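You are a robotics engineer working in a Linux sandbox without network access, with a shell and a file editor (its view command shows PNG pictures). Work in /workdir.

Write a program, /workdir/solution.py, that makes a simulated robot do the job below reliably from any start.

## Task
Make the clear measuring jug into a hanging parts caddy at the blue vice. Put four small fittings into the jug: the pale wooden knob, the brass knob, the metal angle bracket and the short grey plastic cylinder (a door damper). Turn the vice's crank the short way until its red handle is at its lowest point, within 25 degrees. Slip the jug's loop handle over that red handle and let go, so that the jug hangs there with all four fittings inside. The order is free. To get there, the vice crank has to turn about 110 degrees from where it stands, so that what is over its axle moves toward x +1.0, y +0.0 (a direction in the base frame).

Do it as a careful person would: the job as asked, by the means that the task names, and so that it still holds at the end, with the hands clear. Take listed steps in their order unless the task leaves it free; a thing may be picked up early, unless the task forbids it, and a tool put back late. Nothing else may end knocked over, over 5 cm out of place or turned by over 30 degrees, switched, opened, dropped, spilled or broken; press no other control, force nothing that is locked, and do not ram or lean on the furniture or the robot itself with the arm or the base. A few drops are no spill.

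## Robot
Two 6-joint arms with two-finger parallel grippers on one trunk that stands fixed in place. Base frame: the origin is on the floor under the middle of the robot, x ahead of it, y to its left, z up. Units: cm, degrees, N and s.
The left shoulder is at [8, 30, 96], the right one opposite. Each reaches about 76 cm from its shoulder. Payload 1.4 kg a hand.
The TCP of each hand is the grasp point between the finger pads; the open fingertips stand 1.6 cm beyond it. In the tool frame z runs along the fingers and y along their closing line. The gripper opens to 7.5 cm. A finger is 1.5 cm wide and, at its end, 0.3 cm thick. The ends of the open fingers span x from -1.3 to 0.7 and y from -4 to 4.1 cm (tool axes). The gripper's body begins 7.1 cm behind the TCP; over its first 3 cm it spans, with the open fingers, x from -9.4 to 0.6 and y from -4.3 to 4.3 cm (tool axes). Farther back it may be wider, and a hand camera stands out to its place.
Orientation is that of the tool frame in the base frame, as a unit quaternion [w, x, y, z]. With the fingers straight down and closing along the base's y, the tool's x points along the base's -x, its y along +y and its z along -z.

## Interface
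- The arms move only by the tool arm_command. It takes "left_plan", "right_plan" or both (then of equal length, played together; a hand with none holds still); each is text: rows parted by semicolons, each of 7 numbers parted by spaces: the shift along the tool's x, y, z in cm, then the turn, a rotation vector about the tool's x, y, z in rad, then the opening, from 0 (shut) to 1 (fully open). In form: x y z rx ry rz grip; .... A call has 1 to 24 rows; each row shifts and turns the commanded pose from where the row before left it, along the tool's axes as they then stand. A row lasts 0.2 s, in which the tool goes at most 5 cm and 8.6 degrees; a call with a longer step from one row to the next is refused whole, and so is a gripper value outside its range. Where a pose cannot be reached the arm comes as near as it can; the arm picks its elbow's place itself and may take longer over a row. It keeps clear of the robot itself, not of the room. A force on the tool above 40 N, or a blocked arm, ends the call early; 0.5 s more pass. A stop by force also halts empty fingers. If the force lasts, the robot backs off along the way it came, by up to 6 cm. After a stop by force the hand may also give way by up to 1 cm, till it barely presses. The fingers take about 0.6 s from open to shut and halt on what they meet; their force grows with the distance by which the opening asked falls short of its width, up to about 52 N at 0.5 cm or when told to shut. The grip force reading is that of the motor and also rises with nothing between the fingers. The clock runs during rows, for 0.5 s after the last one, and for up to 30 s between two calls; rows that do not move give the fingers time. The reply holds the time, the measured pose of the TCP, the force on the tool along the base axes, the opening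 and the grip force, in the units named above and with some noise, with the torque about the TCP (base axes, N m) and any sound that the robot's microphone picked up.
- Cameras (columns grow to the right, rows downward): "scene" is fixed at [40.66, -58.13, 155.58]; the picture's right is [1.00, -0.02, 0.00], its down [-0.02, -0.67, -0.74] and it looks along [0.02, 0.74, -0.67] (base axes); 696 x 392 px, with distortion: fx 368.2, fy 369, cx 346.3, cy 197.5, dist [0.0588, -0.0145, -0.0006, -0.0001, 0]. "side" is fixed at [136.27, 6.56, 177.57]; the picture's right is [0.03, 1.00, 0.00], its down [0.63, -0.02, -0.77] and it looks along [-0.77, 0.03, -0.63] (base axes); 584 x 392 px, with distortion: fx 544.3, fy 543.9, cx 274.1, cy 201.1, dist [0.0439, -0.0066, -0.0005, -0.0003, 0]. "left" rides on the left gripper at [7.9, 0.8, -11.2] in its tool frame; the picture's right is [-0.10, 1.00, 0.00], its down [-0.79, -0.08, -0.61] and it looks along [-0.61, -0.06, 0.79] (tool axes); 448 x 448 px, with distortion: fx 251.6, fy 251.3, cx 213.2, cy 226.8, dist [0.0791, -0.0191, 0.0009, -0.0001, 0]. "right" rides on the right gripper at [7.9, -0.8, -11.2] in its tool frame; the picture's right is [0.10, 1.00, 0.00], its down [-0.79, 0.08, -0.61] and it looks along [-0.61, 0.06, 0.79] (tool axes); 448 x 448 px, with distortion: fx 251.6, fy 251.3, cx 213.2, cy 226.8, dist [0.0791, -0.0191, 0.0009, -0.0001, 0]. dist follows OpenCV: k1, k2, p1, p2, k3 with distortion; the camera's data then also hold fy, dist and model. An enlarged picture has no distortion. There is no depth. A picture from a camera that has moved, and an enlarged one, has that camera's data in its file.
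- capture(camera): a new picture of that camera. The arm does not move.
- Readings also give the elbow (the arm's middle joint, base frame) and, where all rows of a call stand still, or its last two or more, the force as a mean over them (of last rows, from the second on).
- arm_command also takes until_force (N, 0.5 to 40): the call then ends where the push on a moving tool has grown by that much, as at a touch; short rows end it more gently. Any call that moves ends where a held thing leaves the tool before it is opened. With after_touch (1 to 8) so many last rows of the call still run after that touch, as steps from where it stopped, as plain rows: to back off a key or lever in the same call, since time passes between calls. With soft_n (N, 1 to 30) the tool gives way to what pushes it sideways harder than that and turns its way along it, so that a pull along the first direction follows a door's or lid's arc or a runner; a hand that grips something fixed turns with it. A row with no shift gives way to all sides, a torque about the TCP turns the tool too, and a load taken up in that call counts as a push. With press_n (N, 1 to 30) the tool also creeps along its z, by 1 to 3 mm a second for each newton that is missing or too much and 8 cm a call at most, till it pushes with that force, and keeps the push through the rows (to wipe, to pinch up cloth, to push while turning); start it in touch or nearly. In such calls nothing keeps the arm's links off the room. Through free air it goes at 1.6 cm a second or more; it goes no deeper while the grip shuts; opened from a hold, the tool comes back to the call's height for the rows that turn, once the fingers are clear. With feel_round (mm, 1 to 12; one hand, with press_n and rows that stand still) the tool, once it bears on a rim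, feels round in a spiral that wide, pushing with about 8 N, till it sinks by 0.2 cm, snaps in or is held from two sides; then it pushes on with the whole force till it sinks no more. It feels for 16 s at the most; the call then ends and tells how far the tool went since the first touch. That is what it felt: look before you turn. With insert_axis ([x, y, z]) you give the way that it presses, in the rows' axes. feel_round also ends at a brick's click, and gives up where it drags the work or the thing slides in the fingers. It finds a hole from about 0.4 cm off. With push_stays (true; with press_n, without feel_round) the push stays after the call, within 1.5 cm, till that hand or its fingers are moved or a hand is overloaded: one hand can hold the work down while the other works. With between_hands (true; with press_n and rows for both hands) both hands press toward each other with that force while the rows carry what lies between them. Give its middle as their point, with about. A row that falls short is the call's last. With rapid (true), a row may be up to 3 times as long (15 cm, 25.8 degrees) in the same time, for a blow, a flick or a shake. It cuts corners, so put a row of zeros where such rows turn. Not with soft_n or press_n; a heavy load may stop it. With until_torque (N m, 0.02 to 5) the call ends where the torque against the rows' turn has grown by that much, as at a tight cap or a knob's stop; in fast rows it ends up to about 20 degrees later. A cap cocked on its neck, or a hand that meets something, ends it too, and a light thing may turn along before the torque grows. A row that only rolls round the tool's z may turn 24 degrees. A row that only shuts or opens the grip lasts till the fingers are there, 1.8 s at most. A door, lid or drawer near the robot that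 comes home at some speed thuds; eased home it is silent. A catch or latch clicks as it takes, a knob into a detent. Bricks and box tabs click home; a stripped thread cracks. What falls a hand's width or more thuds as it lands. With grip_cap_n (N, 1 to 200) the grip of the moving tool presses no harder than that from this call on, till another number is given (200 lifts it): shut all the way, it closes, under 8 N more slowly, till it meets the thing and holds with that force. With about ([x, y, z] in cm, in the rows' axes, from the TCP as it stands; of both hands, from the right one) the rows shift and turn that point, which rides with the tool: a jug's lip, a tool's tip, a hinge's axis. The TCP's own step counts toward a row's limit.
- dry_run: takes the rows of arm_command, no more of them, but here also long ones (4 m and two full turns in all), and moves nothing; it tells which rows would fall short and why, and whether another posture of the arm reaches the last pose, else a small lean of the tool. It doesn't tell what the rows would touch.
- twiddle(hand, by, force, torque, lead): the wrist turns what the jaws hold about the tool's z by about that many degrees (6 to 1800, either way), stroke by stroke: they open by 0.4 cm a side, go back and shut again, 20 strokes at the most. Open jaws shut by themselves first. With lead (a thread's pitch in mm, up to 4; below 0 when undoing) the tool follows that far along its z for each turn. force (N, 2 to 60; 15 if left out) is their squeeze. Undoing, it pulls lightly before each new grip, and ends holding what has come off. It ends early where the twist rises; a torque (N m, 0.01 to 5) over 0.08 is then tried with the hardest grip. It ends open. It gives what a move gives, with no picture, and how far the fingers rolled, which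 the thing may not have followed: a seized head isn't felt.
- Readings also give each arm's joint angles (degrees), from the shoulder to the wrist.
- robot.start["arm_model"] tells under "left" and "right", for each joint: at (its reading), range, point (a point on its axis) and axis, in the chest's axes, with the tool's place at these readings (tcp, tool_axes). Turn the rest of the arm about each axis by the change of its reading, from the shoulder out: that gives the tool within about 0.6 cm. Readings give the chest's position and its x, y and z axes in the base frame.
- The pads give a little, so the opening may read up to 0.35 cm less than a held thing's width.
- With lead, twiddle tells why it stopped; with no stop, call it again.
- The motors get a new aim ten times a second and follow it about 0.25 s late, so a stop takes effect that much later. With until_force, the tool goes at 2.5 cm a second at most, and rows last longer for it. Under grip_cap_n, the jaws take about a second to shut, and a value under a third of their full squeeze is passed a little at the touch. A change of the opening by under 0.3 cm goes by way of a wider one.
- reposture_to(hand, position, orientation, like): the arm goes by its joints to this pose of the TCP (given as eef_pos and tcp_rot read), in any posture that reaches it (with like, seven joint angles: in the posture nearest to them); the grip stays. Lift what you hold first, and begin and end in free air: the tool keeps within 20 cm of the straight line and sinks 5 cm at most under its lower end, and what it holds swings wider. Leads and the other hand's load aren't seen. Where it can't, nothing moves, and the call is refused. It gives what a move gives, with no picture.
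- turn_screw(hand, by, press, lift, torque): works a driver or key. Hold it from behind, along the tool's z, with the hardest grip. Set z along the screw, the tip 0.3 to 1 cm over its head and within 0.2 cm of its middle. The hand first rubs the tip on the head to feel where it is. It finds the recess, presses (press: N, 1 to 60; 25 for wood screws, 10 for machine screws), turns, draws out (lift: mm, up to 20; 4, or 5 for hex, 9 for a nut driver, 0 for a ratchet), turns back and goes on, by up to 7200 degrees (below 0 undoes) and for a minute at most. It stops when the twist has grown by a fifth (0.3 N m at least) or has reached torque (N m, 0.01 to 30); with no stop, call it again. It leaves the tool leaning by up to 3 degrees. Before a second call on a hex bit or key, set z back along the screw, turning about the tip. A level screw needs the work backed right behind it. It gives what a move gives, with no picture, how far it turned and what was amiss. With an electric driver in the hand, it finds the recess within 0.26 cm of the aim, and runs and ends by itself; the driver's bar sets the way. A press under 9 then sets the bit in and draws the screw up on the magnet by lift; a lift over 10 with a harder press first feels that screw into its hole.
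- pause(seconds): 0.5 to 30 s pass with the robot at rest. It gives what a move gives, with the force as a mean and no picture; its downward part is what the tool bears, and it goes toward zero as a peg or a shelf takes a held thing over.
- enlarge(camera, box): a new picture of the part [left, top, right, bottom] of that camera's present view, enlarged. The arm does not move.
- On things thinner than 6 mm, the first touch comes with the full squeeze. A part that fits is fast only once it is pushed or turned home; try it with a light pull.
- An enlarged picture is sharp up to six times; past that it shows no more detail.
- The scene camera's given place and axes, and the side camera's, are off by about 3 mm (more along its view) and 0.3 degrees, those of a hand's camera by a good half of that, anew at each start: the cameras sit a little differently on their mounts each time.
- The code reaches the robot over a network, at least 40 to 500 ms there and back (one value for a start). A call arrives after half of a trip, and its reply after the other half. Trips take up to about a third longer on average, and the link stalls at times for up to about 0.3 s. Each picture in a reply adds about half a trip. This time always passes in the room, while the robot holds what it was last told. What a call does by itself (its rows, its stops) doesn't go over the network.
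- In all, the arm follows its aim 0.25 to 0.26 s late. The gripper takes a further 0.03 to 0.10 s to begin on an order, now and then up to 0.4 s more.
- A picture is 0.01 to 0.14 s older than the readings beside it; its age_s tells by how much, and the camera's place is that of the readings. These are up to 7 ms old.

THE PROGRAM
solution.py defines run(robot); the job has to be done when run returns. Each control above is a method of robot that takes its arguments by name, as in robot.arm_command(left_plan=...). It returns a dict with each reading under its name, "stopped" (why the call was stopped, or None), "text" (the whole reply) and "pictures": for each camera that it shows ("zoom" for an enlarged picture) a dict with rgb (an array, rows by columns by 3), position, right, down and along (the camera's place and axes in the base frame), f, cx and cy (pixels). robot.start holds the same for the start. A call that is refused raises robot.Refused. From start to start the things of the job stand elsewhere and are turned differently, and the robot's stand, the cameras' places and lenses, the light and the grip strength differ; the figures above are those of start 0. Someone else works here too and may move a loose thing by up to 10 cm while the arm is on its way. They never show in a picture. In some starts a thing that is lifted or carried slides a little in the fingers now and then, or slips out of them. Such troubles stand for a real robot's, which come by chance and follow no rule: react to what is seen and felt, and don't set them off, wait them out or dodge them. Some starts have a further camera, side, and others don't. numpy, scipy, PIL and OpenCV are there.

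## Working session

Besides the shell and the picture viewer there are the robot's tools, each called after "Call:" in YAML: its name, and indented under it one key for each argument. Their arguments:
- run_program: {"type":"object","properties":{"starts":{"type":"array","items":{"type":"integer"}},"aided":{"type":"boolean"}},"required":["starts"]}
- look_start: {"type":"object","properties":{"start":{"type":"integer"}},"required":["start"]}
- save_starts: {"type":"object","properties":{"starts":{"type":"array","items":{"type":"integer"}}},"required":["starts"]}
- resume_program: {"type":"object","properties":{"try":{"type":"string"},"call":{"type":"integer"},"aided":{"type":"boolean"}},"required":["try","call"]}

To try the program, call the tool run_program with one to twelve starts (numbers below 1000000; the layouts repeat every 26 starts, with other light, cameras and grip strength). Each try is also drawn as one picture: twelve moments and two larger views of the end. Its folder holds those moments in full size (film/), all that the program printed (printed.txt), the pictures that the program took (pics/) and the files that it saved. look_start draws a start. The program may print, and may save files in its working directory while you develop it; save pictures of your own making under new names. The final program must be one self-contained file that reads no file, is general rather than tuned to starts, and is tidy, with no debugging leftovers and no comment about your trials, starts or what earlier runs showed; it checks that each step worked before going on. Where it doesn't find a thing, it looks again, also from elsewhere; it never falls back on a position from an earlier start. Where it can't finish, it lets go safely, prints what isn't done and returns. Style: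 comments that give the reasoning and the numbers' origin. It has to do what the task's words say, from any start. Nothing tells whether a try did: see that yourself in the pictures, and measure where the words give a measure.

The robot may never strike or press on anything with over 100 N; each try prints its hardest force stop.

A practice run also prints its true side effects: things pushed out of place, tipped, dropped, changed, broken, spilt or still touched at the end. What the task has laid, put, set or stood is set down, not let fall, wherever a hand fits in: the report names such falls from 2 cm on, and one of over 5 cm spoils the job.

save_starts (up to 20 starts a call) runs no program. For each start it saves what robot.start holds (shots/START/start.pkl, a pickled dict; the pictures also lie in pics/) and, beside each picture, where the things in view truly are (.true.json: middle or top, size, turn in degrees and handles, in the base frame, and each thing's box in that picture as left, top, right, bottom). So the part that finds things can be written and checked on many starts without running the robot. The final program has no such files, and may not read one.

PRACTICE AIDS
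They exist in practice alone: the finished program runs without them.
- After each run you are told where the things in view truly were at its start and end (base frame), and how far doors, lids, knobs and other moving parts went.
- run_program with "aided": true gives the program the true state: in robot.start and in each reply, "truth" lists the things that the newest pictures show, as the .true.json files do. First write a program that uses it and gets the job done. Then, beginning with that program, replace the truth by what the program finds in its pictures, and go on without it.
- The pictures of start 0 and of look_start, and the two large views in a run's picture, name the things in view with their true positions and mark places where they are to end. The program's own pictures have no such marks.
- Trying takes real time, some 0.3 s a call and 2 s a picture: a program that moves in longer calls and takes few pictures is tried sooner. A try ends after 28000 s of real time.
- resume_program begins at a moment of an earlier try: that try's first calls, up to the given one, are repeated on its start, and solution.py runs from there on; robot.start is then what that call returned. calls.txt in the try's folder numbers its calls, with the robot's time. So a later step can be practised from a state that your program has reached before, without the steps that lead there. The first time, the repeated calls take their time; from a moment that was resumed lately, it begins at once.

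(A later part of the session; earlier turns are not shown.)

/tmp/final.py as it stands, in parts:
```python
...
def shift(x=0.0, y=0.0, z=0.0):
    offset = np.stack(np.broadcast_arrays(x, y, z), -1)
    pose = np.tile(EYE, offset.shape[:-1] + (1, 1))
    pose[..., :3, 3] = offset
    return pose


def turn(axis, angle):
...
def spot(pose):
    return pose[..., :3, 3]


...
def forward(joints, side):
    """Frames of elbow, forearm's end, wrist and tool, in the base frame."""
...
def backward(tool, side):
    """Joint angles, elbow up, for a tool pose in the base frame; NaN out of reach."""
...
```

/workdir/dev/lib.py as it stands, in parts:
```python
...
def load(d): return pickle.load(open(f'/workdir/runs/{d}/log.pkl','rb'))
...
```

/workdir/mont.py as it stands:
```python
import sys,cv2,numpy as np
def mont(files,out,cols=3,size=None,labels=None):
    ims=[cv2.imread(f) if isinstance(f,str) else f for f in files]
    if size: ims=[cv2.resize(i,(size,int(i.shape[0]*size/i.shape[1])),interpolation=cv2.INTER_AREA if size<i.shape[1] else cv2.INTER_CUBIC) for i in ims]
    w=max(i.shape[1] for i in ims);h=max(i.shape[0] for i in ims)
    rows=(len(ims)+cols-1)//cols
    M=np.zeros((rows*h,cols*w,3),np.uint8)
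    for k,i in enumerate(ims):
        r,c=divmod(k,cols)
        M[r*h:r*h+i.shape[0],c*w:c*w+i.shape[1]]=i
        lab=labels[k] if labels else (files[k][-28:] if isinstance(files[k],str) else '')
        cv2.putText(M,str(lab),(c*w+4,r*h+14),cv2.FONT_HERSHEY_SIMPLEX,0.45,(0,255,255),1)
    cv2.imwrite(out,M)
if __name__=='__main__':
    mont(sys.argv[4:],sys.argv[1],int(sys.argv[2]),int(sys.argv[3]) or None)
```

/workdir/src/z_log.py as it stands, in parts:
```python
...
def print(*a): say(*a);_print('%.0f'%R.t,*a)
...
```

```bash
cd /workdir && cat > /tmp/a.py <<'E'
exec(open('/workdir/dev/lib.py').read())
out=pickle.load(open('dev/postures.pkl','rb'))
def pose(p,q):
    P=shift(*p);P[:3,:3]=Rotation.from_quat([*q[1:],q[0]]).as_matrix();return P
def chainpts(P,side):
    q=backward(P,side);e,l,w,t=forward(q,side);s=spot(shift(6,30*side,96)@turn(Z,-side*q[0])@shift(2))
    cam=spot(t@shift(7.9,0,-11.2))
    segs=[(s,spot(e)),(spot(e),spot(l)),(spot(l),spot(w)),(spot(w),spot(t@shift(-4.4,0,-7))),(spot(t@shift(-2,0,-7)),spot(t)),(cam,spot(t@shift(0,0,-11.9)))]
    return np.array([np.linspace(a,b,12) for a,b in segs])
names=['upper','fore','link','hand','fing','cam'];R=[]
for d,t,A,note in out:
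    a,b=chainpts(pose(*A[0][:2]),1),chainpts(pose(*A[1][:2]),-1)
    D=cdist(a.reshape(-1,3),b.reshape(-1,3)).reshape(6,12,6,12).min((1,3))
    if D.min()<22: R.append((d,t,D,'meet' in note))
for d,t,D,m in R:
    if m: print(d,t,[(names[i],names[j],D[i,j].round(1)) for i,j in zip(*np.unravel_index(np.argsort(D.ravel())[:5],D.shape))])
ok=np.array([D for d,t,D,m in R if not m and d!='017_start67']);print(names);print(ok.min(0))
best={}
for d,t,D,m in R: best[d]=min(best.get(d,(99,)),(D.min().round(1),t,*[names[i] for i in np.unravel_index(D.argmin(),D.shape)]))
print(sorted([(float(v[0]),d,*v[1:]) for d,v in best.items()])[:20])
E
python3 /tmp/a.py | sed 's/np.float64//g' | cut -c1-1500
```

```text
017_start67 302.6 [('fore', 'hand', (13.7)), ('fore', 'link', (13.7)), ('upper', 'hand', (15.4)), ('upper', 'link', (15.4)), ('fore', 'fore', (16.0))]
017_start67 303.5 [('fore', 'hand', (13.7)), ('fore', 'link', (13.7)), ('upper', 'hand', (15.3)), ('upper', 'link', (15.3)), ('fore', 'fore', (16.0))]
017_start67 304.5 [('fore', 'hand', (13.7)), ('fore', 'link', (13.7)), ('upper', 'hand', (15.3)), ('upper', 'link', (15.3)), ('fore', 'fore', (16.0))]
017_start67 339.3 [('fore', 'hand', (13.7)), ('fore', 'link', (13.7)), ('upper', 'hand', (15.3)), ('upper', 'link', (15.3)), ('fore', 'fore', (16.1))]
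017_start67 365.6 [('fore', 'hand', (13.8)), ('fore', 'link', (13.8)), ('upper', 'hand', (15.5)), ('upper', 'link', (15.5)), ('fore', 'fore', (15.9))]
017_start67 395.1 [('fore', 'hand', (13.6)), ('fore', 'link', (13.6)), ('upper', 'hand', (15.3)), ('upper', 'link', (15.3)), ('fore', 'fore', (15.9))]
017_start67 396.1 [('fore', 'hand', (13.6)), ('fore', 'link', (13.6)), ('upper', 'hand', (15.3)), ('upper', 'link', (15.3)), ('fore', 'fore', (15.8))]
017_start67 397.0 [('fore', 'hand', (13.6)), ('fore', 'link', (13.6)), ('upper', 'hand', (15.3)), ('upper', 'link', (15.3)), ('fore', 'fore', (15.8))]
017_start67 424.1 [('fore', 'hand', (13.7)), ('fore', 'link', (13.7)), ('upper', 'hand', (15.4)), ('upper', 'link', (15.4)), ('fore', 'fore', (16.0))]
017_start67 426.4 [('fore', 'hand', (13.7)), ('fore', 'link', (13.7)), ('upper', 'hand', (15.4)), ('upper', 'link', (15.4)), ('fore', 'fore', (15.9))]
['upper', 'fore', 'link', 'hand', 'fing', 'cam']
[[28.84 24.08 23.49 23.49 25.51 15.47]
 [20.15 22.58 21.5  20.39 18.36 13.56]
 [18.16 17.96 22.27 20.27 16.64 15.92]
 [18.16 16.24 17.81 16.7  10.44 15.44]
 [23.7  18.3  16.23 14.4  10.8  13.74]
 [21.35 20.81 19.06 19.06 14.8  18.53]]
[(10.4, '012_start14', 295.1, 'hand', 'fing'), (10.8, '012_start4', 346.8, 'fing', 'fing'), (11.0, '016_start94', 379.7, 'fing', 'fing'), (11.7, '014_start32', 382.4, 'hand', 'fing'), (11.9, '017_start65', 333.1, 'fing', 'fing'), (12.2, '013_start21', 397.3, 'hand', 'fing'), (12.3, '012_start5', 324.2, 'fing', 'fing'), (12.7, '014_start30', 280.0, 'fing', 'fing'), (12.7, '016_start56', 327.9, 'hand', 'fing'), (12.7, '016_start68', 372.8, 'fing', 'fing'), (13.4, '013_start13', 334.2, 'fing', 'fing'), (13.5, '017_start59', 340.9, 'hand', 'fing'), (13.6, '015_start49', 379.7, 'fore', 'cam'), (13.6, '017_start67',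 395.1, 'fore', 'link'), (13.7, '012_start2', 344.9, 'fing', 'cam'), (13.9, '015_start39', 340.4, 'fing', 'fing'), (13.9, '016_start51', 360.6, 'hand', 'fing'), (14.4, '017_start60', 414.2, 'fing', 'hand'), (14.5, '016_start25', 303.8, 'hand', 'fing'), (14.6, '016_start58', 406.2, 'hand', 'fing')]
```

```bash
cd /workdir && ls src dev && wc -l src/*.py && cat src/e_arm.py
```

```text
dev:
aid.py
brief.py
dry.py
dry_route.py
dry_why.py
e1.py
ed.py
fitviews.pkl
geo.py
jugfit.py
kin.py
lib.py
mk_fitviews.py
mk_tracks.py
mot.py
new_track.py
par.sh
postures.pkl
reloc.pkl
s_fits.py
s_pairs.py
t1.py
t2.py
t3.py
t4.py
t5.py
t6.py
t_crank.py
t_fits.py
t_fits2.py
t_gap.py
t_moves.py
t_reloc.py
t_route.py
t_thud.py
t_track.py
t_way.py
tours.pkl
tracks.pkl
trk.py
v_cue.py
v_fits.py
v_track.py
vp.pkl
vp2.pkl
vz.py
x1.py
x2.py

src:
a_geom.py
b_shapes.py
c_view.py
d1_vice.py
d2_things.py
e_arm.py
f_job.py
g_steps.py
z_log.py
   171 src/a_geom.py
   267 src/b_shapes.py
   215 src/c_view.py
   114 src/d1_vice.py
   184 src/d2_things.py
   371 src/e_arm.py
   212 src/f_job.py
   507 src/g_steps.py
    78 src/z_log.py
  2119 total
# ---------------------------------------------------------------- moving an arm

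# The joints are soft (N m per radian) and stop short of their aim by their
# friction (degrees), which grows with the hand's lever about them (per cm).
# All were read off the gap between command and reading.
STIFFNESS = np.array([80, 80, 80, 10, 10, 10])
FRICTION = np.array([0.2, 0.1, 0.1, 0.28, 0.3, 0.27])
FRICTION_RISE = np.array([0, 0.017, 0.015, 0.025, 0.025, 0])
HAND_CENTRE = np.array([-3, 0, -10])
# Spread of what the readings may be off by: the joints' zeros, the arm's place,
# and the camera's place and aim on its mount (the task gives those two).
ERROR_SPREAD = np.r_[[1.8] * 6, [1.0] * 3, [0.17] * 3, [0.2] * 3]
# What these errors leave unexplained in a single picture's camera pose.
PICTURE_SPREAD = np.diag(np.r_[[0.12] * 3, [0.2] * 3] ** 2)
TRAVEL_GAP = 3.0                        # clearance on the way between places
LEAST_LEEWAY = 2.5                      # to a joint's limit: about what its zero may be off by
JOINT_WEIGHTS = np.array([1, 1, 1, 0.6, 0.6, 0.4])      # how far a degree of each moves the hand
BRISK, GENTLE = 3.0, 0.8                # cm a row; a row lasts 0.2 s
NO_LOAD = np.zeros((0, 4))


class Stopped(Trouble):
    """A move ended early, on a force or because the load left the fingers."""


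class Arm:
    """One arm with its camera. Joint angles and poses here are true ones."""

    def __init__(self, robot, name):
        self.robot, self.name = robot, name
        self.side = 1 if name == "left" else -1
        self.base = EYE                 # the robot's base in the bench frame, once that is found
        self.errors, self.spread = np.zeros(15), np.diag(ERROR_SPREAD ** 2)
        self.calibrated = False
        self.reply = robot.start
        self.command = self.reading()
        self.drag = np.zeros(6)         # how far each joint's command leads it against friction
        self.opening = FULL_OPENING
        self.load = NO_LOAD             # balls of what it holds, in the tool frame
        self.mass, self.mass_centre = 0.0, np.zeros(3)
        picture = robot.start["pictures"][name]
        self.mount = inv(self.reading()) @ camera_pose(picture)
        self.frame = picture["rgb"].shape[1::-1]

    def reading(self):
        w, *xyz = self.reply[self.name + "_tcp_rot"]
        pose = shift(*self.reply[self.name + "_eef_pos"])
        pose[:3, :3] = Rotation.from_quat([*xyz, w]).as_matrix()
        return pose

    def width(self):
        return self.reply[self.name + "_opening"]

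    def joints(self):
        return backward(self.reading(), self.side) + self.errors[:6]

    def root(self):
        return self.base @ shift(*self.errors[6:9])

    def shoulder(self):
        return spot(self.root() @ shift(6, 30 * self.side, 96))

    def tool(self, joints=None):
        return self.root() @ forward(self.joints() if joints is None else joints, self.side)[-1]

    def solve(self, tool):
        return backward(inv(self.root()) @ tool, self.side)

    def balls(self, joints, opening=None, load=None):
        """Centres and radii of balls that fill forearm, hand and load."""
        elbow, link, wrist, tool = (self.root() @ f for f in forward(joints, self.side))
        parts = np.linspace(0, 1, 6)[:, None]
        forearm = spot(elbow)[..., None, :] * (1 - parts) + spot(link)[..., None, :] * parts
        own = np.r_[hand_balls(self.opening if opening is None else opening),
                    self.load if load is None else load]
        # The wrist's motor stands out ahead of it by 10 cm.
        motor = carry(link, np.array([[3, 0, -3], [5.5, 0, -7], [8, 0, -7]]))
        centres = [forearm, motor, spot(wrist)[..., None, :], carry(tool, own[:, :3])]
        return np.concatenate(centres, -2), np.r_[[4.5] * 6, [4.0] * 4, own[:, 3]]

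    def gap(self, joints, obstacles, opening=None, load=None):
        """Clearance from the obstacles, and of the camera from its own forearm."""
        centres, radii = self.balls(joints, opening, load)
        camera = spot(self.tool(joints) @ self.mount)[..., None, :]
        return np.minimum(clearance(centres, radii, obstacles),
                          length(centres[..., :6, :] - camera).min(-1) - 6.5)

    def assess(self, tools, obstacles, opening=None, load=None):
        """Joint leeway and clearance for tool poses (n x stages x 4 x 4), the worst stage's."""
        joints = self.solve(tools)
        free = leeway(joints).min(-1)
        gap = np.full(len(tools), -FAR)
        reached = np.nonzero(free > LEAST_LEEWAY)[0]
        for first in range(0, len(reached), 300):
            some = reached[first:first + 300]
            gap[some] = self.gap(joints[some], obstacles, opening, load).min(-1)
        return free, gap

    def as_obstacles(self, tool=None):
        """This arm as the other one has to see it, now or at another tool pose."""
        centres, radii = self.balls(self.joints() if tool is None else self.solve(tool))
        shells = centres[:, None] + radii[:, None, None] * COMPASS
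        shoulder = self.shoulder() + 6 * COMPASS
        groups = [np.r_[shells[0], shoulder], shells[:6], shells[5:]]
        return [Solid(group.reshape(-1, 3).round(1)) for group in groups]

    def as_screens(self, tool):
        """What of this arm can hide things from a camera, with the tool at a pose."""
        hand = [Solid(carry(tool, part)) for part in hand_parts(self.width())]
        return hand + self.as_obstacles(tool)[:2]

    def send(self, commands):
        """Command poses, as read, in calls of 24 rows at the most."""
        for first in range(0, len(commands), 24):
            rows, last = [], self.command
            for pose in commands[first:first + 24]:
                step = amount(inv(last) @ pose)
                row = [*step[:3], *np.radians(step[3:]), self.opening / FULL_OPENING]
                rows.append(" ".join(f"{value:.5f}" for value in row))
                last = pose
            try:
                self.reply = self.robot.arm_command(**{self.name + "_plan": ";".join(rows)})
            except self.robot.Refused as refusal:
                raise Trouble(f"the {self.name} arm refused a move: {refusal}") from None
            self.command = last
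            if self.reply["stopped"]:
                self.command, self.drag = self.reading(), np.zeros(6)
                if self.width() < 0.1:
                    self.hold()
                raise Stopped(f"the {self.name} arm stopped: {self.reply['stopped']}")

    def levers(self, joints, point):
        """How far a point of the hand sinks (cm) for each radian of each joint."""
        probes = joints[..., None, :] + np.r_[np.zeros((1, 6)), 0.1 * np.eye(6)]
        height = spot(self.tool(probes) @ shift(*point))[..., Z]
        return (height[..., :1] - height[..., 1:]) / math.radians(0.1)

    def sag(self, joints):
        """Degrees by which each kg of load pulls the joints from their command."""
        return np.degrees(9.81 * self.levers(joints, self.mass_centre) / 100 / STIFFNESS)

    def friction(self, joints):
        return FRICTION + FRICTION_RISE * np.abs(self.levers(joints, HAND_CENTRE)) * (1 + self.mass)

    def strain(self):
        """Degrees by which the joints stand short of their command."""
        return backward(self.command, self.side) - backward(self.reading(), self.side)

    def weigh(self):
        """The mass that the hand bears, from how far the joints sag after a move."""
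        sag, trust = self.sag(self.joints()), 1 / self.friction(self.joints()) ** 2
        return float(-(trust * sag * (self.strain() - self.drag)).sum() / (trust * sag ** 2).sum())

    def follow(self, path, speed):
        """Run through joint angles that begin where the arm is, easing in and out."""
        knots = np.arange(len(path))
        fine = np.stack([np.interp(np.linspace(0, knots[-1], 200), knots, q)
                         for q in np.transpose(path)], 1)
        # Each joint's command leads it against friction, on the side that it last moved to.
        drags = [self.drag]
        for step, friction in zip(np.diff(fine, axis=0), self.friction(fine)):
            drags.append((drags[-1] + 1.5 * step).clip(-friction, friction))
        aims = fine - self.errors[:6] + drags - self.mass * self.sag(fine)
        # Fade the standing command out, so that the move starts without a jump.
        aims += (backward(self.command, self.side) - aims[0]) * np.linspace(1, 0, len(fine))[:, None]
        poses = forward(aims, self.side)[-1]
        steps = inv(poses[:-1]) @ poses[1:]
        turns = np.degrees(Rotation.from_matrix(steps[:, :3, :3]).magnitude())
        rows = np.maximum(length(spot(steps)) / speed, turns / min(7.5, 3 * speed))
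        rows = np.r_[0, np.cumsum(rows + 1e-9)]
        count = math.ceil(rows[-1]) + 2
        pace = np.cumsum(np.minimum(np.arange(1, count + 1), np.arange(count, 0, -1)).clip(0, 3))
        marks = np.interp(pace / pace[-1] * rows[-1], rows, np.arange(len(poses)))
        whole = marks.astype(int).clip(0, len(poses) - 2)
        self.drag = drags[-1]
        self.send([between(poses[i], poses[i + 1], m - i) for i, m in zip(whole, marks)])

    def slide(self, goal, speed=GENTLE):
        """Move the tool on a straight line."""
        start = self.tool()
        path = self.solve(np.array([between(start, goal, p) for p in np.linspace(0, 1, 12)]))
        if leeway(path[1:]).min() < -2:
            raise Trouble(f"the {self.name} arm cannot reach there")
        self.follow(path, speed)

    def rise(self):
        """Swing up from the shoulder: from close to the bench, the one way that is sure to be free."""
        self.follow([self.joints(), self.joints() + [0, -40, 0, 10, 0, 0]], 2.0)

    def nudge(self, goal):
        """A short move that keeps the lead which the command has now; returns the miss."""
        joints, aim = self.joints(), self.solve(goal)
        if leeway(aim) < -2:
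            raise Trouble(f"the {self.name} arm cannot reach there")
        short, friction = aim - joints, self.friction(joints)
        # A joint that has to turn back must first be led across its friction.
        held = np.sign(short) * (self.strain() + self.mass * self.sag(joints))
        slack = (0.8 * friction - held).clip(0, 1.6 * friction) * (short / 0.15).clip(-1, 1)
        self.drag = (self.drag + slack).clip(-friction, friction)
        step = amount(inv(self.tool()) @ goal)
        rows = 2 + math.ceil(max(length(step[:3]) / 0.5, length(step[3:]) / 2))
        parts = (1 - np.cos(np.linspace(0, np.pi, rows + 1)[1:, None])) / 2
        self.send(forward(backward(self.command, self.side) + parts * (short + slack), self.side)[-1])
        return length(spot(goal) - spot(self.tool()))

    def settle(self, goal, tolerance=0.15):
        """Lead the command on until the soft joints have brought the tool to the goal."""
        for _ in range(4):
            distance, angle = apart(self.tool(), goal)
            if distance < tolerance and angle < 1.2:
                break
            self.nudge(goal)

    def grip(self, opening):
        self.opening = opening
        self.send([self.command] * 3)

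    def hold(self, load=NO_LOAD, mass=0.0):
        """Note what the hand now holds: balls in the tool frame, and its mass."""
        self.load, self.mass = load, mass
        self.mass_centre = load[:, :3].mean(0) if len(load) else np.zeros(3)

    def detours(self, ends, count):
        """Random joint angles about the way between two postures, the near ones mostly first."""
        line = np.array([between(*self.tool(ends), part) for part in np.linspace(0, 1, 11)])
        step, scatter = RANDOM.integers(-2, 13, count).clip(0, 10), RANDOM.uniform(0, 1, (count, 1))
        # Half of them scatter the joints, half the tool's place with its lean kept.
        bent = RANDOM.normal(np.linspace(*ends, 11)[step], scatter * [20, 30, 30, 25, 15, 15])
        *offset, yaw = (scatter * RANDOM.normal([-4, 0, 8, 0], [16, 16, 14, 30], (count, 4))).T
        at = shift(*spot(line[step]).T)
        joints = np.r_[bent, self.solve(at @ shift(*offset) @ turn(Z, yaw) @ inv(at) @ line[step])]
        joints = joints[np.argsort(RANDOM.uniform(0.1, np.tile(scatter[:, 0], 2) + 0.1))]
        return joints[leeway(joints) > 4]

    def route(self, goal, obstacles, allowed=None):
        """Joint-space corners of a free way to goal (joint angles), by trees grown from both ends."""
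        ends = np.array([self.joints(), goal])
        end_spots, end_gaps = spot(self.tool(ends)), self.gap(ends, obstacles)

        def free(joints):
            # Close to the ends the way may be as tight as the ends are themselves.
            tools = self.tool(joints)
            need = (end_gaps - 0.3 + 0.2 * cdist(spot(tools), end_spots)).min(1)
            fine = self.gap(joints, obstacles) >= need.clip(None, TRAVEL_GAP)
            fine &= outreach(joints) > min(10, outreach(ends).min() - 1)
            return fine & allowed(tools) if allowed else fine

        def free_part(a, b):
            steps = np.linspace(a, b, int(np.abs(b - a).max() / 1.5) + 3)[1:]
            return np.argmin(np.r_[free(steps), False]) / len(steps)

        def grow(tree, target):
            """Add a branch toward target; returns it and whether it got there."""
            way = tree[length((np.array([way[-1] for way in tree]) - target) * JOINT_WEIGHTS).argmin()]
            part = free_part(way[-1], target)
            if part > 0:
                way = way + [way[-1] + (target - way[-1]) * (1 if part == 1 else 0.7 * part)]
                tree.append(way)
            return way, part == 1

        def shortened(way):
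            for _ in range(5):
                for i in range(len(way) - 2, 0, -1):
                    before, after = way[i - 1], way[i + 1]
                    nearer = (before + after + 4 * way[i]) / 6
                    if free_part(before, after) == 1:
                        del way[i]
                    elif free_part(before, nearer) == 1 and free_part(nearer, after) == 1:
                        way[i] = nearer
            return way

        if free_part(*ends) == 1:
            return ends
        targets, trees = self.detours(ends, 1500), [[[end]] for end in ends]
        for turn_number, target in enumerate(targets[free(targets)][:600]):
            first = turn_number % 2
            ways = {first: grow(trees[first], target)[0]}
            ways[1 - first], met = grow(trees[1 - first], ways[first][-1])
            if met:
                return shortened(ways[0] + ways[1][-2::-1])
        raise Trouble(f"the {self.name} arm has no free way")

    def travel(self, goal, obstacles, speed=BRISK, allowed=None):
        if leeway(self.solve(goal)) < -2:
            raise Trouble(f"the {self.name} arm cannot reach there")
        for corner in self.route(self.solve(goal), obstacles, allowed)[1:]:
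            self.follow([self.joints(), corner], speed)

    def camera(self, read, errors):
        """True camera pose for a camera pose as read."""
        joints = backward(read @ inv(self.mount), self.side) + errors[:6]
        tool = self.base @ shift(*errors[6:9]) @ forward(joints, self.side)[-1]
        return tool @ self.mount @ motion(errors[9:])

    def look(self):
        """A picture from this hand; the vice in it, if any, refines the calibration."""
        self.send([self.command])       # lets the arm come to rest, and renews the readings
        picture = self.robot.enlarge(camera=self.name, box=[0, 0, *self.frame])["pictures"]["zoom"]
        read = camera_pose(picture)
        view = View(picture, self.camera(read, self.errors))
        tool = view.camera @ inv(self.mount)
        parts = hand_parts(self.width()) + [self.load[:, :3]] * (len(self.load) > 0)
        view.free[view.cover([carry(tool, part) for part in parts], 5)] = 0
        self.calibrate(view, read)
        return view

    def calibrate(self, view, read):
        """Kalman update of the reading errors from where the vice shows in a view."""
        guess = view.camera
        slope = derivative(lambda e: amount(inv(guess) @ self.camera(read, e)), self.errors)
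        spread = slope @ self.spread @ slope.T + PICTURE_SPREAD
        points, ways = vice_edges(view.eye)
        if view.sees(points).sum() < 60:
            return

        def place(x):
            # To shift the camera by x is to shift the vice the other way.
            return guess @ inv(motion(x)) @ inv(guess)

        x, information, quality = align([view], vice_edges, place, spread, (8, 6, 4, 3, 3))
        if quality < 0.75:
            # It may be farther off: try aims within 8 degrees and fit from the best few.
            steps = np.arange(-8, 8.1, 1)
            aims = np.stack(grid([0], [0], [0], steps, steps, steps[2:-2:2]), 1)
            poses = guess @ turn(Z, -aims[:, 5]) @ turn(Y, -aims[:, 4]) @ turn(X, -aims[:, 3])
            merit = view.evidence(carry(poses @ inv(guess), points[::2]),
                                  view.normals(points[::2], ways[::2]), 3)
            fits = [align([view], vice_edges, place, spread, (14, 10, 8, 6, 4, 3, 3), start)
                    for start in aims[np.argsort(-merit)[:12:3]]]
            x, information, quality = max(fits + [(x, information, quality)], key=lambda f: f[2])
        if quality < 0.6 or x @ inv(spread) @ x > 40:
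            return
        view.camera = guess @ motion(x)
        view.calibrated = self.calibrated = True
        # The fit has weighed picture against prediction; this passes it on to the errors.
        gain = self.spread @ slope.T @ inv(spread)
        self.errors = self.errors + gain @ x
        self.spread = self.spread - gain @ (spread - inv(inv(spread) + information)) @ gain.T

    def viewpoint(self, targets, obstacles, screens, distance, steep, unlike=(), across=(0, 0, 0)):
        """A tool pose from which the camera sees the most of targets (points).

        Steep is the range of elevations, unlike holds earlier eyes to keep away
        from, and across is a direction that should not point at the camera.
        """
        middle, count = targets.mean(0), 12000
        elevation = RANDOM.uniform(*steep, count)
        cameras = (shift(*middle) @ turn(Z, RANDOM.uniform(0, 360, count)) @ turn(Y, 90 + elevation)
                   @ shift(z=-distance * RANDOM.uniform(0.85, 1.25, count))
                   @ turn(Z, RANDOM.uniform(0, 360, count))
                   # The fingers fill the picture's lower half, so aim with the upper one.
                   @ turn(X, -RANDOM.uniform(10, 26, count)) @ turn(Y, RANDOM.uniform(-15, 15, count)))
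        tools = cameras @ inv(self.mount)
        usable = np.nonzero(leeway(self.solve(tools)) > 8)[0][:500]
        usable = usable[self.gap(self.solve(tools[usable]), obstacles) > TRAVEL_GAP]
        if not len(usable):
            raise Trouble(f"the {self.name} hand has nowhere to look from")
        cameras, tools = cameras[usable], tools[usable]
        local = carry(inv(cameras), targets)
        right, down = np.moveaxis(local[..., :2] / local[..., 2:].clip(1), -1, 0)
        # The picture spans 0.8 either way; the fingertips stand at -0.14.
        shown = (np.abs(right) < 0.76) & (down > -0.8) & (down < -0.14 + 0.5 * right ** 2)
        shown &= ~hidden(targets, spot(cameras)[:, None], screens)
        merit = 4 * shown.mean(1) - length(self.solve(tools) - self.joints()) / 300
        sides = unit(spot(cameras) - middle)
        merit -= 3 * (sides @ across) ** 2
        for eye in unlike:
            merit += 2 * length(sides - unit(eye - middle)).clip(None, 0.5)
        return tools[merit.argmax()]
```

```bash
cd /workdir && cat src/g_steps.py
```

```text
# ---------------------------------------------------------------- the job

JUG_MASS, FITTING_MASS = 0.13, 0.025    # kg, as the joints' sag shows them; a fitting's mean
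GOOD_FIT = 0.65                         # share of a fitting's outline that a close look must meet
VICE_MARKS = np.concatenate([s.points[s.points[:, Z] > s.high[Z] - 0.1][:4] for s in VICE[:4]])


def patch(x0, x1, y0, y1, heights=(1.0,)):
    """Points to look at, with some of the vice, since that calibrates a view."""
    points = np.stack(grid(np.linspace(x0, x1, 4), np.linspace(y0, y1, 5), heights), 1)
    return np.r_[points, VICE_MARKS[::3]]


# The free parts of the bench: before the vice (two), behind it (two) and beyond it.
FITTING_ZONES = [patch(-15, -9, 8, 32), patch(-15, 6, 25, 40), patch(-15, -9, 6, 18),
                 patch(-15, 12, 38, 56), patch(6, 15, 10, 38)]
JUG_ZONES = [patch(-12, 8, y, y + 24, (0, JUG_HEIGHT)) for y in (29, 40, 22)]


class Job(Workplace):
    def __init__(self, robot, arms, bench):
        super().__init__(robot, arms, bench)
        # The hand nearer to the free part of the bench does the filling.
        self.filler = min(self.arms, key=lambda arm: length(arm.shoulder() - [0, 40, 0]))
        self.turned = self.hung = self.seen_hanging = False
        self.filled = set()
        self.doubts = []                # places where a close look failed to show a thing
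        self.decoys = []                # places where nothing was to be seen or felt
        self.taken_from = None          # pose in which what a hand holds stood on the bench
        self.grasp = None               # the tool's pose in the frame of that thing
        self.posts = []                 # where the hanging was last watched from

    # ------------------------------------------------------------ getting about

    def travel(self, arm, goal, speed=BRISK):
        """Go to a pose, over rather than past the standing jug, since someone may shift that."""
        ends = spot(np.array([arm.tool(), goal]))

        def high(tools):
            tcp = spot(tools)
            floor = (ends[:, Z] - 1.5 + cdist(tcp[:, :2], ends[:, :2])).min(1)
            near = length(tcp[:, :2] - spot(self.jug)[:2]) < 18
            return ~near | (tcp[:, Z] > floor.clip(None, JUG_HEIGHT + 3))

        standing = self.jug is not None and slant(self.jug) < 5
        arm.travel(goal, self.obstacles(arm), speed, high if standing else None)

    def park(self, arm):
        """Draw a hand back to its own side, as far out of the other's way as the wall allows."""
        outward = turn(Z, arm.side * np.arange(30, -21, -10))
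        goals = inv(self.bench) @ shift(6, 30 * arm.side, 105) @ outward @ shift(28) @ turn(Y, -25) @ DOWN
        goal = goals[arm.assess(goals[:, None], self.fixed)[1].clip(None, 4).argmax()]
        if apart(arm.tool(), goal)[0] > 4:
            self.travel(arm, goal)

    def view_of(self, arm, targets, distance, steep, unlike=()):
        self.travel(arm, arm.viewpoint(targets, self.obstacles(arm), VICE, distance, steep, unlike))
        return arm.look()

    def doubted_before(self, pose):
        """Note a failed close look. A thing found there twice from afar is trusted all the same."""
        before = any(length(spot(pose) - place) < 0.9 for place in self.doubts)
        self.doubts.append(spot(pose))
        return before

    # ------------------------------------------------------------ the crank

    def measure_crank(self, arm):
        targets = np.r_[np.repeat(peg_points(self.crank), 3, 0), peg_points(180), VICE_MARKS]
        eyes = []
        for _ in range(4):
            view = self.view_of(arm, targets, 28, (20, 60), eyes)
            angle = crank_angle(view) if view.calibrated else None
            if angle is not None:
                self.crank = angle
                return
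            eyes.append(view.eye)
        raise Trouble("the crank's red handle is not to be seen")

    def turn_crank(self):
        arm = max(self.arms, key=lambda arm: self.crank_stroke(arm)[0])
        self.park(self.other(arm))
        self.measure_crank(arm)
        for _ in range(3):
            if self.crank > 170:
                break
            merit, stroke = self.crank_stroke(arm)
            if merit == -np.inf:
                break
            arm.grip(0)
            self.travel(arm, stroke[0] @ OFF_THE_PEG)
            arm.slide(stroke[0] @ shift(-0.8))
            arm.follow(np.r_[[arm.joints()], arm.solve(stroke)], GENTLE)
            self.crank = 180
            arm.settle(stroke[-1], 0.5)
            # Back off the peg before rising, or the trailing joints would drag it on.
            arm.slide(stroke[-1] @ shift(-1.5))
            arm.slide(stroke[-1] @ OFF_THE_PEG)
            self.measure_crank(arm)
        self.turned = abs(self.crank - 180) < 22
        if not self.turned:
            raise Trouble("the crank did not come to its lowest point")

    # ------------------------------------------------------------ finding things

    def find_jug(self, arm):
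        """Look from above until it is clear where the jug stands and where its handle points."""
        self.jug, pose, eyes = None, None, []
        for zone in JUG_ZONES * 3:
            if pose is None:
                view = self.view_of(arm, zone, 40, (50, 89), eyes)
            else:
                x, y, _ = spot(pose)
                zone = patch(x - 8, x + 8, y - 8, y + 8, (3, JUG_HEIGHT))
                view = self.view_of(arm, zone, 33, (55, 89), eyes)
            pose, sure = locate_jug(view)
            if sure and arm.calibrated:
                self.jug = pose
                return
            eyes = eyes[-2:] + [view.eye]
        raise Trouble("the jug is not to be seen standing on the bench")

    def jug_in_place(self, arm):
        """From just over the jug, check that it has not been moved; if it has, find it anew."""
        seen = relocate_jug(arm.look(), self.jug)
        if seen is not None and apart(self.jug, seen)[0] < 1.2:
            self.jug = seen
        elif not self.doubted_before(self.jug):
            self.find_jug(arm)
            return False
        return True

    def find_fittings(self, zones, wanted):
        """Look over zones until the wanted fittings are found."""
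        eyes, fits = [], []
        for zone in zones:
            missing = [name for name in wanted if name not in self.fittings]
            if missing:
                view = self.view_of(self.filler, zone, 29, (45, 89), eyes[-3:])
                taken = self.decoys + [spot(fitting.pose) for fitting in self.fittings.values()]
                # A clear sight meets 0.8 of an outline or more; with nothing better, less will do.
                least = max(0.79 - 0.014 * len(eyes), GOOD_FIT)
                self.fittings.update(locate_fittings(view, missing, self.jug, taken, fits, least))
                eyes.append(view.eye)

    # ------------------------------------------------------------ taking and leaving

    def take(self, arm, name, pose, grasp, width, balls, mass=0.0):
        """Come down on a thing that stands at pose, pinch it where it is so wide, and lift it."""
        tool, opening = pose @ grasp, arm.opening
        try:
            for height in (2.5, 0):
                arm.slide(shift(z=height) @ tool)
                arm.settle(shift(z=height) @ tool)
            arm.grip(0)
            self.taken_from = pose
            self.hold(arm, grasp, balls, mass)
            arm.slide(shift(z=2.5) @ tool, 1.0)
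            # The pads give by up to 0.35 cm, and a grip may sit a little beside the place meant.
            if arm.width() < max(width - 0.7, 0.06):
                arm.hold()
                raise Trouble(f"the fingers do not hold the {name}")
        finally:
            if not len(arm.load):
                arm.grip(opening)
                arm.slide(hover(tool))

    def hold(self, arm, grasp, balls, mass):
        self.grasp = grasp
        arm.hold(moved(inv(grasp), balls), mass)

    def bring(self, arm, pose):
        """Carry what a hand holds to pose: upright if it can stay so, and never tipped to spill."""
        most = max(slant(pose), slant(arm.tool() @ inv(self.grasp)))
        most = 10 + (most if most < 15 else max(most, HANG_TILT + 5))
        arm.travel(pose @ self.grasp, self.obstacles(arm, jug=not arm.mass), 2.0,
                   lambda tools: slant(tools @ inv(self.grasp)) < most)

    def set_down(self, arm, pose):
        """Stand what a hand holds on the bench and let go."""
        tool = pose @ self.grasp
        self.bring(arm, shift(z=2.5) @ pose)
        arm.settle(shift(z=2.5) @ tool, 0.3)
        arm.slide(shift(z=0.5) @ tool)
        if arm.mass:
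            # From here on the bench bears the jug; it is looked for anew before it is touched again.
            arm.mass, self.jug = 0, None
        arm.slide(shift(z=-0.3) @ tool, 0.4)
        self.let_go(arm, hover(tool))

    def let_go(self, arm, away):
        width = arm.width()
        arm.grip(width + 0.7)
        arm.hold()
        arm.grip(np.clip(width + 1.3, RIM_OPENING, FULL_OPENING))
        arm.slide(away)

    def free_hands(self):
        """After a trouble, put whatever a hand still holds back on the bench."""
        for arm in self.arms:
            if len(arm.load):
                self.park(self.other(arm))
                places = np.r_[[self.taken_from], self.jug_places()] if arm.mass else self.taken_from[None]
                # Sitting otherwise in the fingers, the jug may have to go to another place.
                merit = self.pinch_merits(arm, places, self.grasp[None])[:, 0]
                merit[0] += 0.5
                self.set_down(arm, places[merit.argmax()])

    # ------------------------------------------------------------ filling

    def fetch(self, arm, name, tool, opening, width):
        """Pick a fitting up, after a close look at whether it still lies there."""
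        believed = self.fittings[name]
        arm.opening = opening
        self.travel(arm, hover(tool))
        pose, share = fit_fitting(arm.look(), believed.rest, spot(believed.pose), 1.2)
        del self.fittings[name]
        if share < GOOD_FIT:
            if not self.doubted_before(believed.pose):
                raise Trouble(f"the {name} is not where it was")
            pose = believed.pose
        if believed.rest.symmetry == 1:
            pose = shift(*spot(pose)) @ shift(*-spot(believed.pose)) @ believed.pose
        distance, angle = apart(believed.pose, pose)
        if distance > 0.9 or angle > 12:
            self.fittings[name] = Fitting(name, believed.rest, pose)
            return False
        try:
            self.take(arm, name, pose, inv(believed.pose) @ tool, width, believed.rest.balls)
        except Trouble:
            if share < GOOD_FIT:
                self.decoys.append(spot(pose))
            raise
        self.filled.discard(name)
        arm.slide(hover(pose @ self.grasp), 1.2)
        return True

    def put_in(self, arm, name, opening):
        """Lower the fitting in the hand as deep into the jug as the hand goes, and let go."""
        for _ in range(5):
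            way, believed = self.way_in(arm, opening, arm.load), self.jug
            if way is None:
                raise Trouble("the jug is out of reach")
            self.travel(arm, way[0], 2.0)
            if self.jug_in_place(arm):
                break
        else:
            raise Trouble("the jug does not stay in place")
        above, deep = shift(*(spot(self.jug) - spot(believed))) @ way
        arm.settle(above, 0.3)
        try:
            arm.slide(between(above, deep, 0.6))
            arm.settle(between(above, deep, 0.6), 0.3)
            arm.slide(deep)
            arm.grip(opening)
            arm.hold()
        finally:
            # Over the jug's mouth, one that slips out lands inside as well.
            if not len(arm.load):
                self.filled.add(name)
            arm.slide(above, 1.2)

    def put_next_in(self, arm):
        """Put in the fitting that is easiest to get, or first move the jug if that is needed."""
        grips = {name: self.fitting_grip(arm, fitting) for name, fitting in self.fittings.items()}
        name = max(grips, key=lambda name: grips[name][0])
        fitting, (merit, tool, opening, width) = self.fittings[name], grips[name]
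        if merit == -np.inf and length(spot(fitting.pose) - spot(self.jug)) > 20:
            self.fittings.clear()
            raise Trouble("no grip fits the " + " or the ".join(grips))
        load = NO_LOAD if merit == -np.inf else moved(inv(tool) @ fitting.pose, fitting.rest.balls)
        if not len(load) or self.way_in(arm, width + 1, load) is None:
            self.move_jug(hang=False)
        elif self.fetch(arm, name, tool, opening, width):
            self.put_in(arm, name, width + 1)

    def fill(self):
        def prepare():
            self.park(self.other(self.filler))
            if self.jug is None:
                self.find_jug(self.filler)

        prepare()
        self.find_fittings(FITTING_ZONES * 3, [name for name in RESTS if name not in self.filled])
        for _ in range(12):
            if self.fittings:
                self.put_next_in(self.filler)
                prepare()
        # What is still on the bench is not in the jug, whatever the fingers felt.
        self.find_fittings(FITTING_ZONES[1::-1], sorted(RESTS, key=lambda name: name in self.filled))
        if self.fittings:
            raise Trouble("the " + " and the ".join(self.fittings) + " stayed on the bench")

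    # ------------------------------------------------------------ the jug

    def move_jug(self, hang=True):
        """Take the jug and hang it, or stand it where that or the filling will be easier."""
        if self.jug is None:
            self.park(self.other(self.filler))
            self.find_jug(self.filler)
        arm, grasp, place = self.plan_jug(hang)
        self.park(self.other(arm))
        if not arm.calibrated:
            self.find_jug(arm)
        arm.opening = RIM_OPENING
        above = hover(self.jug @ grasp)
        # From over its middle the camera has the whole rim in view.
        middle = shift(*(spot(self.jug) - spot(above))[:2], 2) @ above
        free, gap = arm.assess(middle[None, None], self.obstacles(arm))
        self.travel(arm, middle if free[0] > 4 and gap[0] > 1.5 else above)
        if not self.jug_in_place(arm):
            return
        arm.slide(hover(self.jug @ grasp), 1.5)
        try:
            mass = JUG_MASS + FITTING_MASS * len(self.filled)
            self.take(arm, "jug", self.jug, grasp, JUG_WALL, jug_balls(), mass)
            if place is None:
                self.poor_grips.append(grasp)   # only counts if it comes to another try
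                self.hang(arm)
            else:
                self.set_down(arm, place)
        finally:
            if not self.hung and not len(arm.load):
                self.jug = None

    def post_watcher(self, arm, poses):
        """Bring the free hand to where it sees the handle's slot and the peg side by side."""
        watcher, tools = self.other(arm), np.r_[poses, poses[-1:] @ shift(z=HOVER)] @ self.grasp
        obstacles = self.obstacles(watcher, jug=False) + jug_obstacles(poses[0]) + jug_obstacles(poses[2])
        obstacles += [solid for tool in tools for solid in arm.as_obstacles(tool)]
        targets = np.r_[carry(poses[0], jug_balls()[::2, :3]), carry(poses[1], chain(HANDLE, 1)),
                        peg_points(self.crank), VICE_MARKS]
        screens = VICE + [BENCH_TOP] + arm.as_screens(tools[0]) + arm.as_screens(tools[1])
        try:
            goal = watcher.viewpoint(targets, obstacles, screens, 28, (0, 80), self.posts, poses[0, :3, X])
            self.posts = self.posts[-1:] + [spot(goal @ watcher.mount)]
            watcher.travel(goal, obstacles)
        except Trouble as trouble:
            print("Only the fixed cameras can watch:", trouble)

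    def watch(self, arm, believed, pivot):
        """The pose of the jug at the crank, as the free hand and the fixed cameras see it, or None."""
        views = [self.other(arm).look()]
        for name in ("scene", "side"):
            if name in self.robot.start["pictures"]:
                picture = self.robot.start["pictures"][name]
                camera = inv(self.bench) @ camera_pose(picture)
                wide, middle = View(picture, camera), spot(believed @ shift(3, 0, 9))
                views.append(View(enlarged(self.robot, name, middle, 15, wide), camera))
        # Only a view that shows the crank too tells where the jug is in relation to it.
        angles = [crank_angle(view, self.crank) for view in views]
        views = [view for view, angle in zip(views, angles) if angle is not None]
        if not views:
            return None
        self.crank = np.median([angle for angle in angles if angle is not None])
        return track_jug(views, believed, pivot, VICE + [BENCH_TOP] + arm.as_screens(arm.tool()))

    def check_grasp(self, arm):
        """See how the jug sits in the fingers; returns its pose, or None if it does not show."""
        seen = self.watch(arm, arm.tool() @ inv(self.grasp), arm.tool())
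        if seen is not None:
            self.hold(arm, inv(seen) @ arm.tool(), jug_balls(), arm.mass)
        return seen

    def hanging_way(self, arm):
        merit, poses = self.ways_to_hang(arm, self.grasp[None])
        if merit[0] == -np.inf:
            raise Trouble("the jug cannot be hung as it sits in the fingers")
        return poses[0]

    def slip_on(self, arm, poses):
        """Slide the handle onto the peg in short steps; returns False if it is seen to miss."""
        entry, on, _ = poses
        arm.settle(entry @ self.grasp, 0.3)
        for part in np.arange(1, 7) / 6:
            goal = between(entry, on, part) @ self.grasp
            if arm.nudge(goal) > 0.3:
                # Falling a whole step short means that the handle is up against the peg's tip.
                if part > 0.4 and goal[Y, 3] - arm.tool()[Y, 3] > 1.0:
                    return False
                arm.nudge(goal)
        seen = self.check_grasp(arm)
        peg = PEG_SLOT if seen is None else spot(inv(seen) @ shift(*peg_spot(self.crank, HANG_Y)))
        return (np.abs(peg - PEG_SLOT) < [1.4, 2.0, 2.5]).all()

    def lower_onto_peg(self, arm, poses):
        """Bring the peg into the handle's corner; returns whether the peg bears the jug."""
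        now = arm.tool() @ inv(self.grasp)
        seat = shift(*(peg_spot(self.crank, HANG_Y) - spot(now @ shift(*PEG_SEAT)))) @ now
        arm.nudge(seat @ self.grasp)
        mass, arm.mass = arm.mass, 0.0
        try:
            for depth in (0.5, 1.1):
                arm.slide(shift(z=-depth) @ seat @ self.grasp, 0.3)
                if arm.weigh() < mass / 2:
                    return True
        finally:
            arm.mass = mass if len(arm.load) else 0.0
        arm.slide(poses[1] @ self.grasp, 0.5)
        return False

    def onto_peg(self, arm, poses):
        """One go at the peg; unless that bears the jug in the end, the hand comes back off it."""
        borne = False
        try:
            borne = self.slip_on(arm, poses) and self.lower_onto_peg(arm, poses)
        finally:
            if not borne and len(arm.load):
                arm.slide(poses[0] @ self.grasp, 0.6)
        return borne

    def hang(self, arm):
        poses = self.hanging_way(arm)
        self.bring(arm, poses[0])
        self.post_watcher(arm, poses)
        for _ in range(8):
            seen = self.check_grasp(arm)
            if seen is None:
                self.post_watcher(arm, poses)
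                continue
            poses = self.hanging_way(arm)
            distance, angle = apart(seen @ shift(*PEG_SLOT), poses[0] @ shift(*PEG_SLOT))
            if distance > 2 or angle > 9:
                # So large a correction changes how the jug sags, and the room that the arm needs.
                if angle > 15:
                    self.park(self.other(arm))
                self.bring(arm, poses[0])
                if angle > 15:
                    self.post_watcher(arm, poses)
            elif self.onto_peg(arm, poses):
                self.release_jug(arm, poses)
                return
        raise Trouble("the jug's handle does not go onto the peg")

    def release_jug(self, arm, poses):
        """Open, draw the hand out along the jug's axis, and see whether the jug stays."""
        away = arm.tool() @ inv(self.grasp) @ shift(z=HOVER) @ self.grasp
        pivot = shift(*peg_spot(self.crank, HANG_Y))
        self.jug, self.hung, arm.mass = pivot @ turn(Y, -HANG_TILT) @ shift(*-PEG_SEAT), True, 0.0
        self.let_go(arm, away)
        self.robot.pause(seconds=2)     # for the swing to die down
        for _ in range(3):
            seen = self.watch(arm, self.jug, pivot)
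            if seen is not None:
                self.jug, self.seen_hanging = seen, True
                return
            self.post_watcher(arm, poses)

    def hang_jug(self):
        for _ in range(8):
            if self.hung:
                return
            self.move_jug()
        raise Trouble("the jug never came to stand where it can be hung from")

    # ------------------------------------------------------------ all together

    def attempt(self, step, tries):
        """Do a step, beginning it anew from what is then seen whenever something goes wrong."""
        for _ in range(tries):
            try:
                self.free_hands()
                return step()
            except (Trouble, ValueError) as trouble:    # the latter from the NaN of a pose out of reach
                print("Trouble:", trouble)

    def withdraw(self):
        # The higher hand goes first, since it may be in the other's way.
        for arm in sorted(self.arms, key=lambda arm: -arm.tool()[Z, 3]):
            self.park(arm)

    def work(self):
        self.attempt(self.turn_crank, 3)
        self.attempt(self.fill, 10)
        if self.turned:
            self.attempt(self.hang_jug, 5)
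        self.attempt(self.withdraw, 3)

    def left_undone(self):
        undone = [f"the {name} is not in the jug" for name in RESTS
                  if name not in self.filled or name in self.fittings]
        if not self.turned or abs(self.crank - 180) > 25:
            undone.append("the crank's handle is not at its lowest point")
        if not self.seen_hanging:
            undone.append("the jug is not seen to hang on the crank")
        return undone + [f"the {arm.name} hand has found no place to put down what it holds"
                         for arm in self.arms if len(arm.load)]


def run(robot):
    arms = [Arm(robot, "left"), Arm(robot, "right")]
    bench = find_bench(robot, ("scene", "side"))
    for arm in arms:
        try:
            arm.rise()
        except Trouble as trouble:
            print("Trouble:", trouble)
    if bench is None:
        # A hand may have hidden the vice, and from up here the hands' cameras see it too.
        bench = find_bench(robot, ("scene", "side", "right", "left"))
    if bench is None:
        print("Not done: the vice is not to be seen, so nothing was touched.")
        return
    job = Job(robot, arms, bench)
    job.work()
    undone = job.left_undone()
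    print("Not done: " + "; ".join(undone) + "." if undone else "Done.")
```

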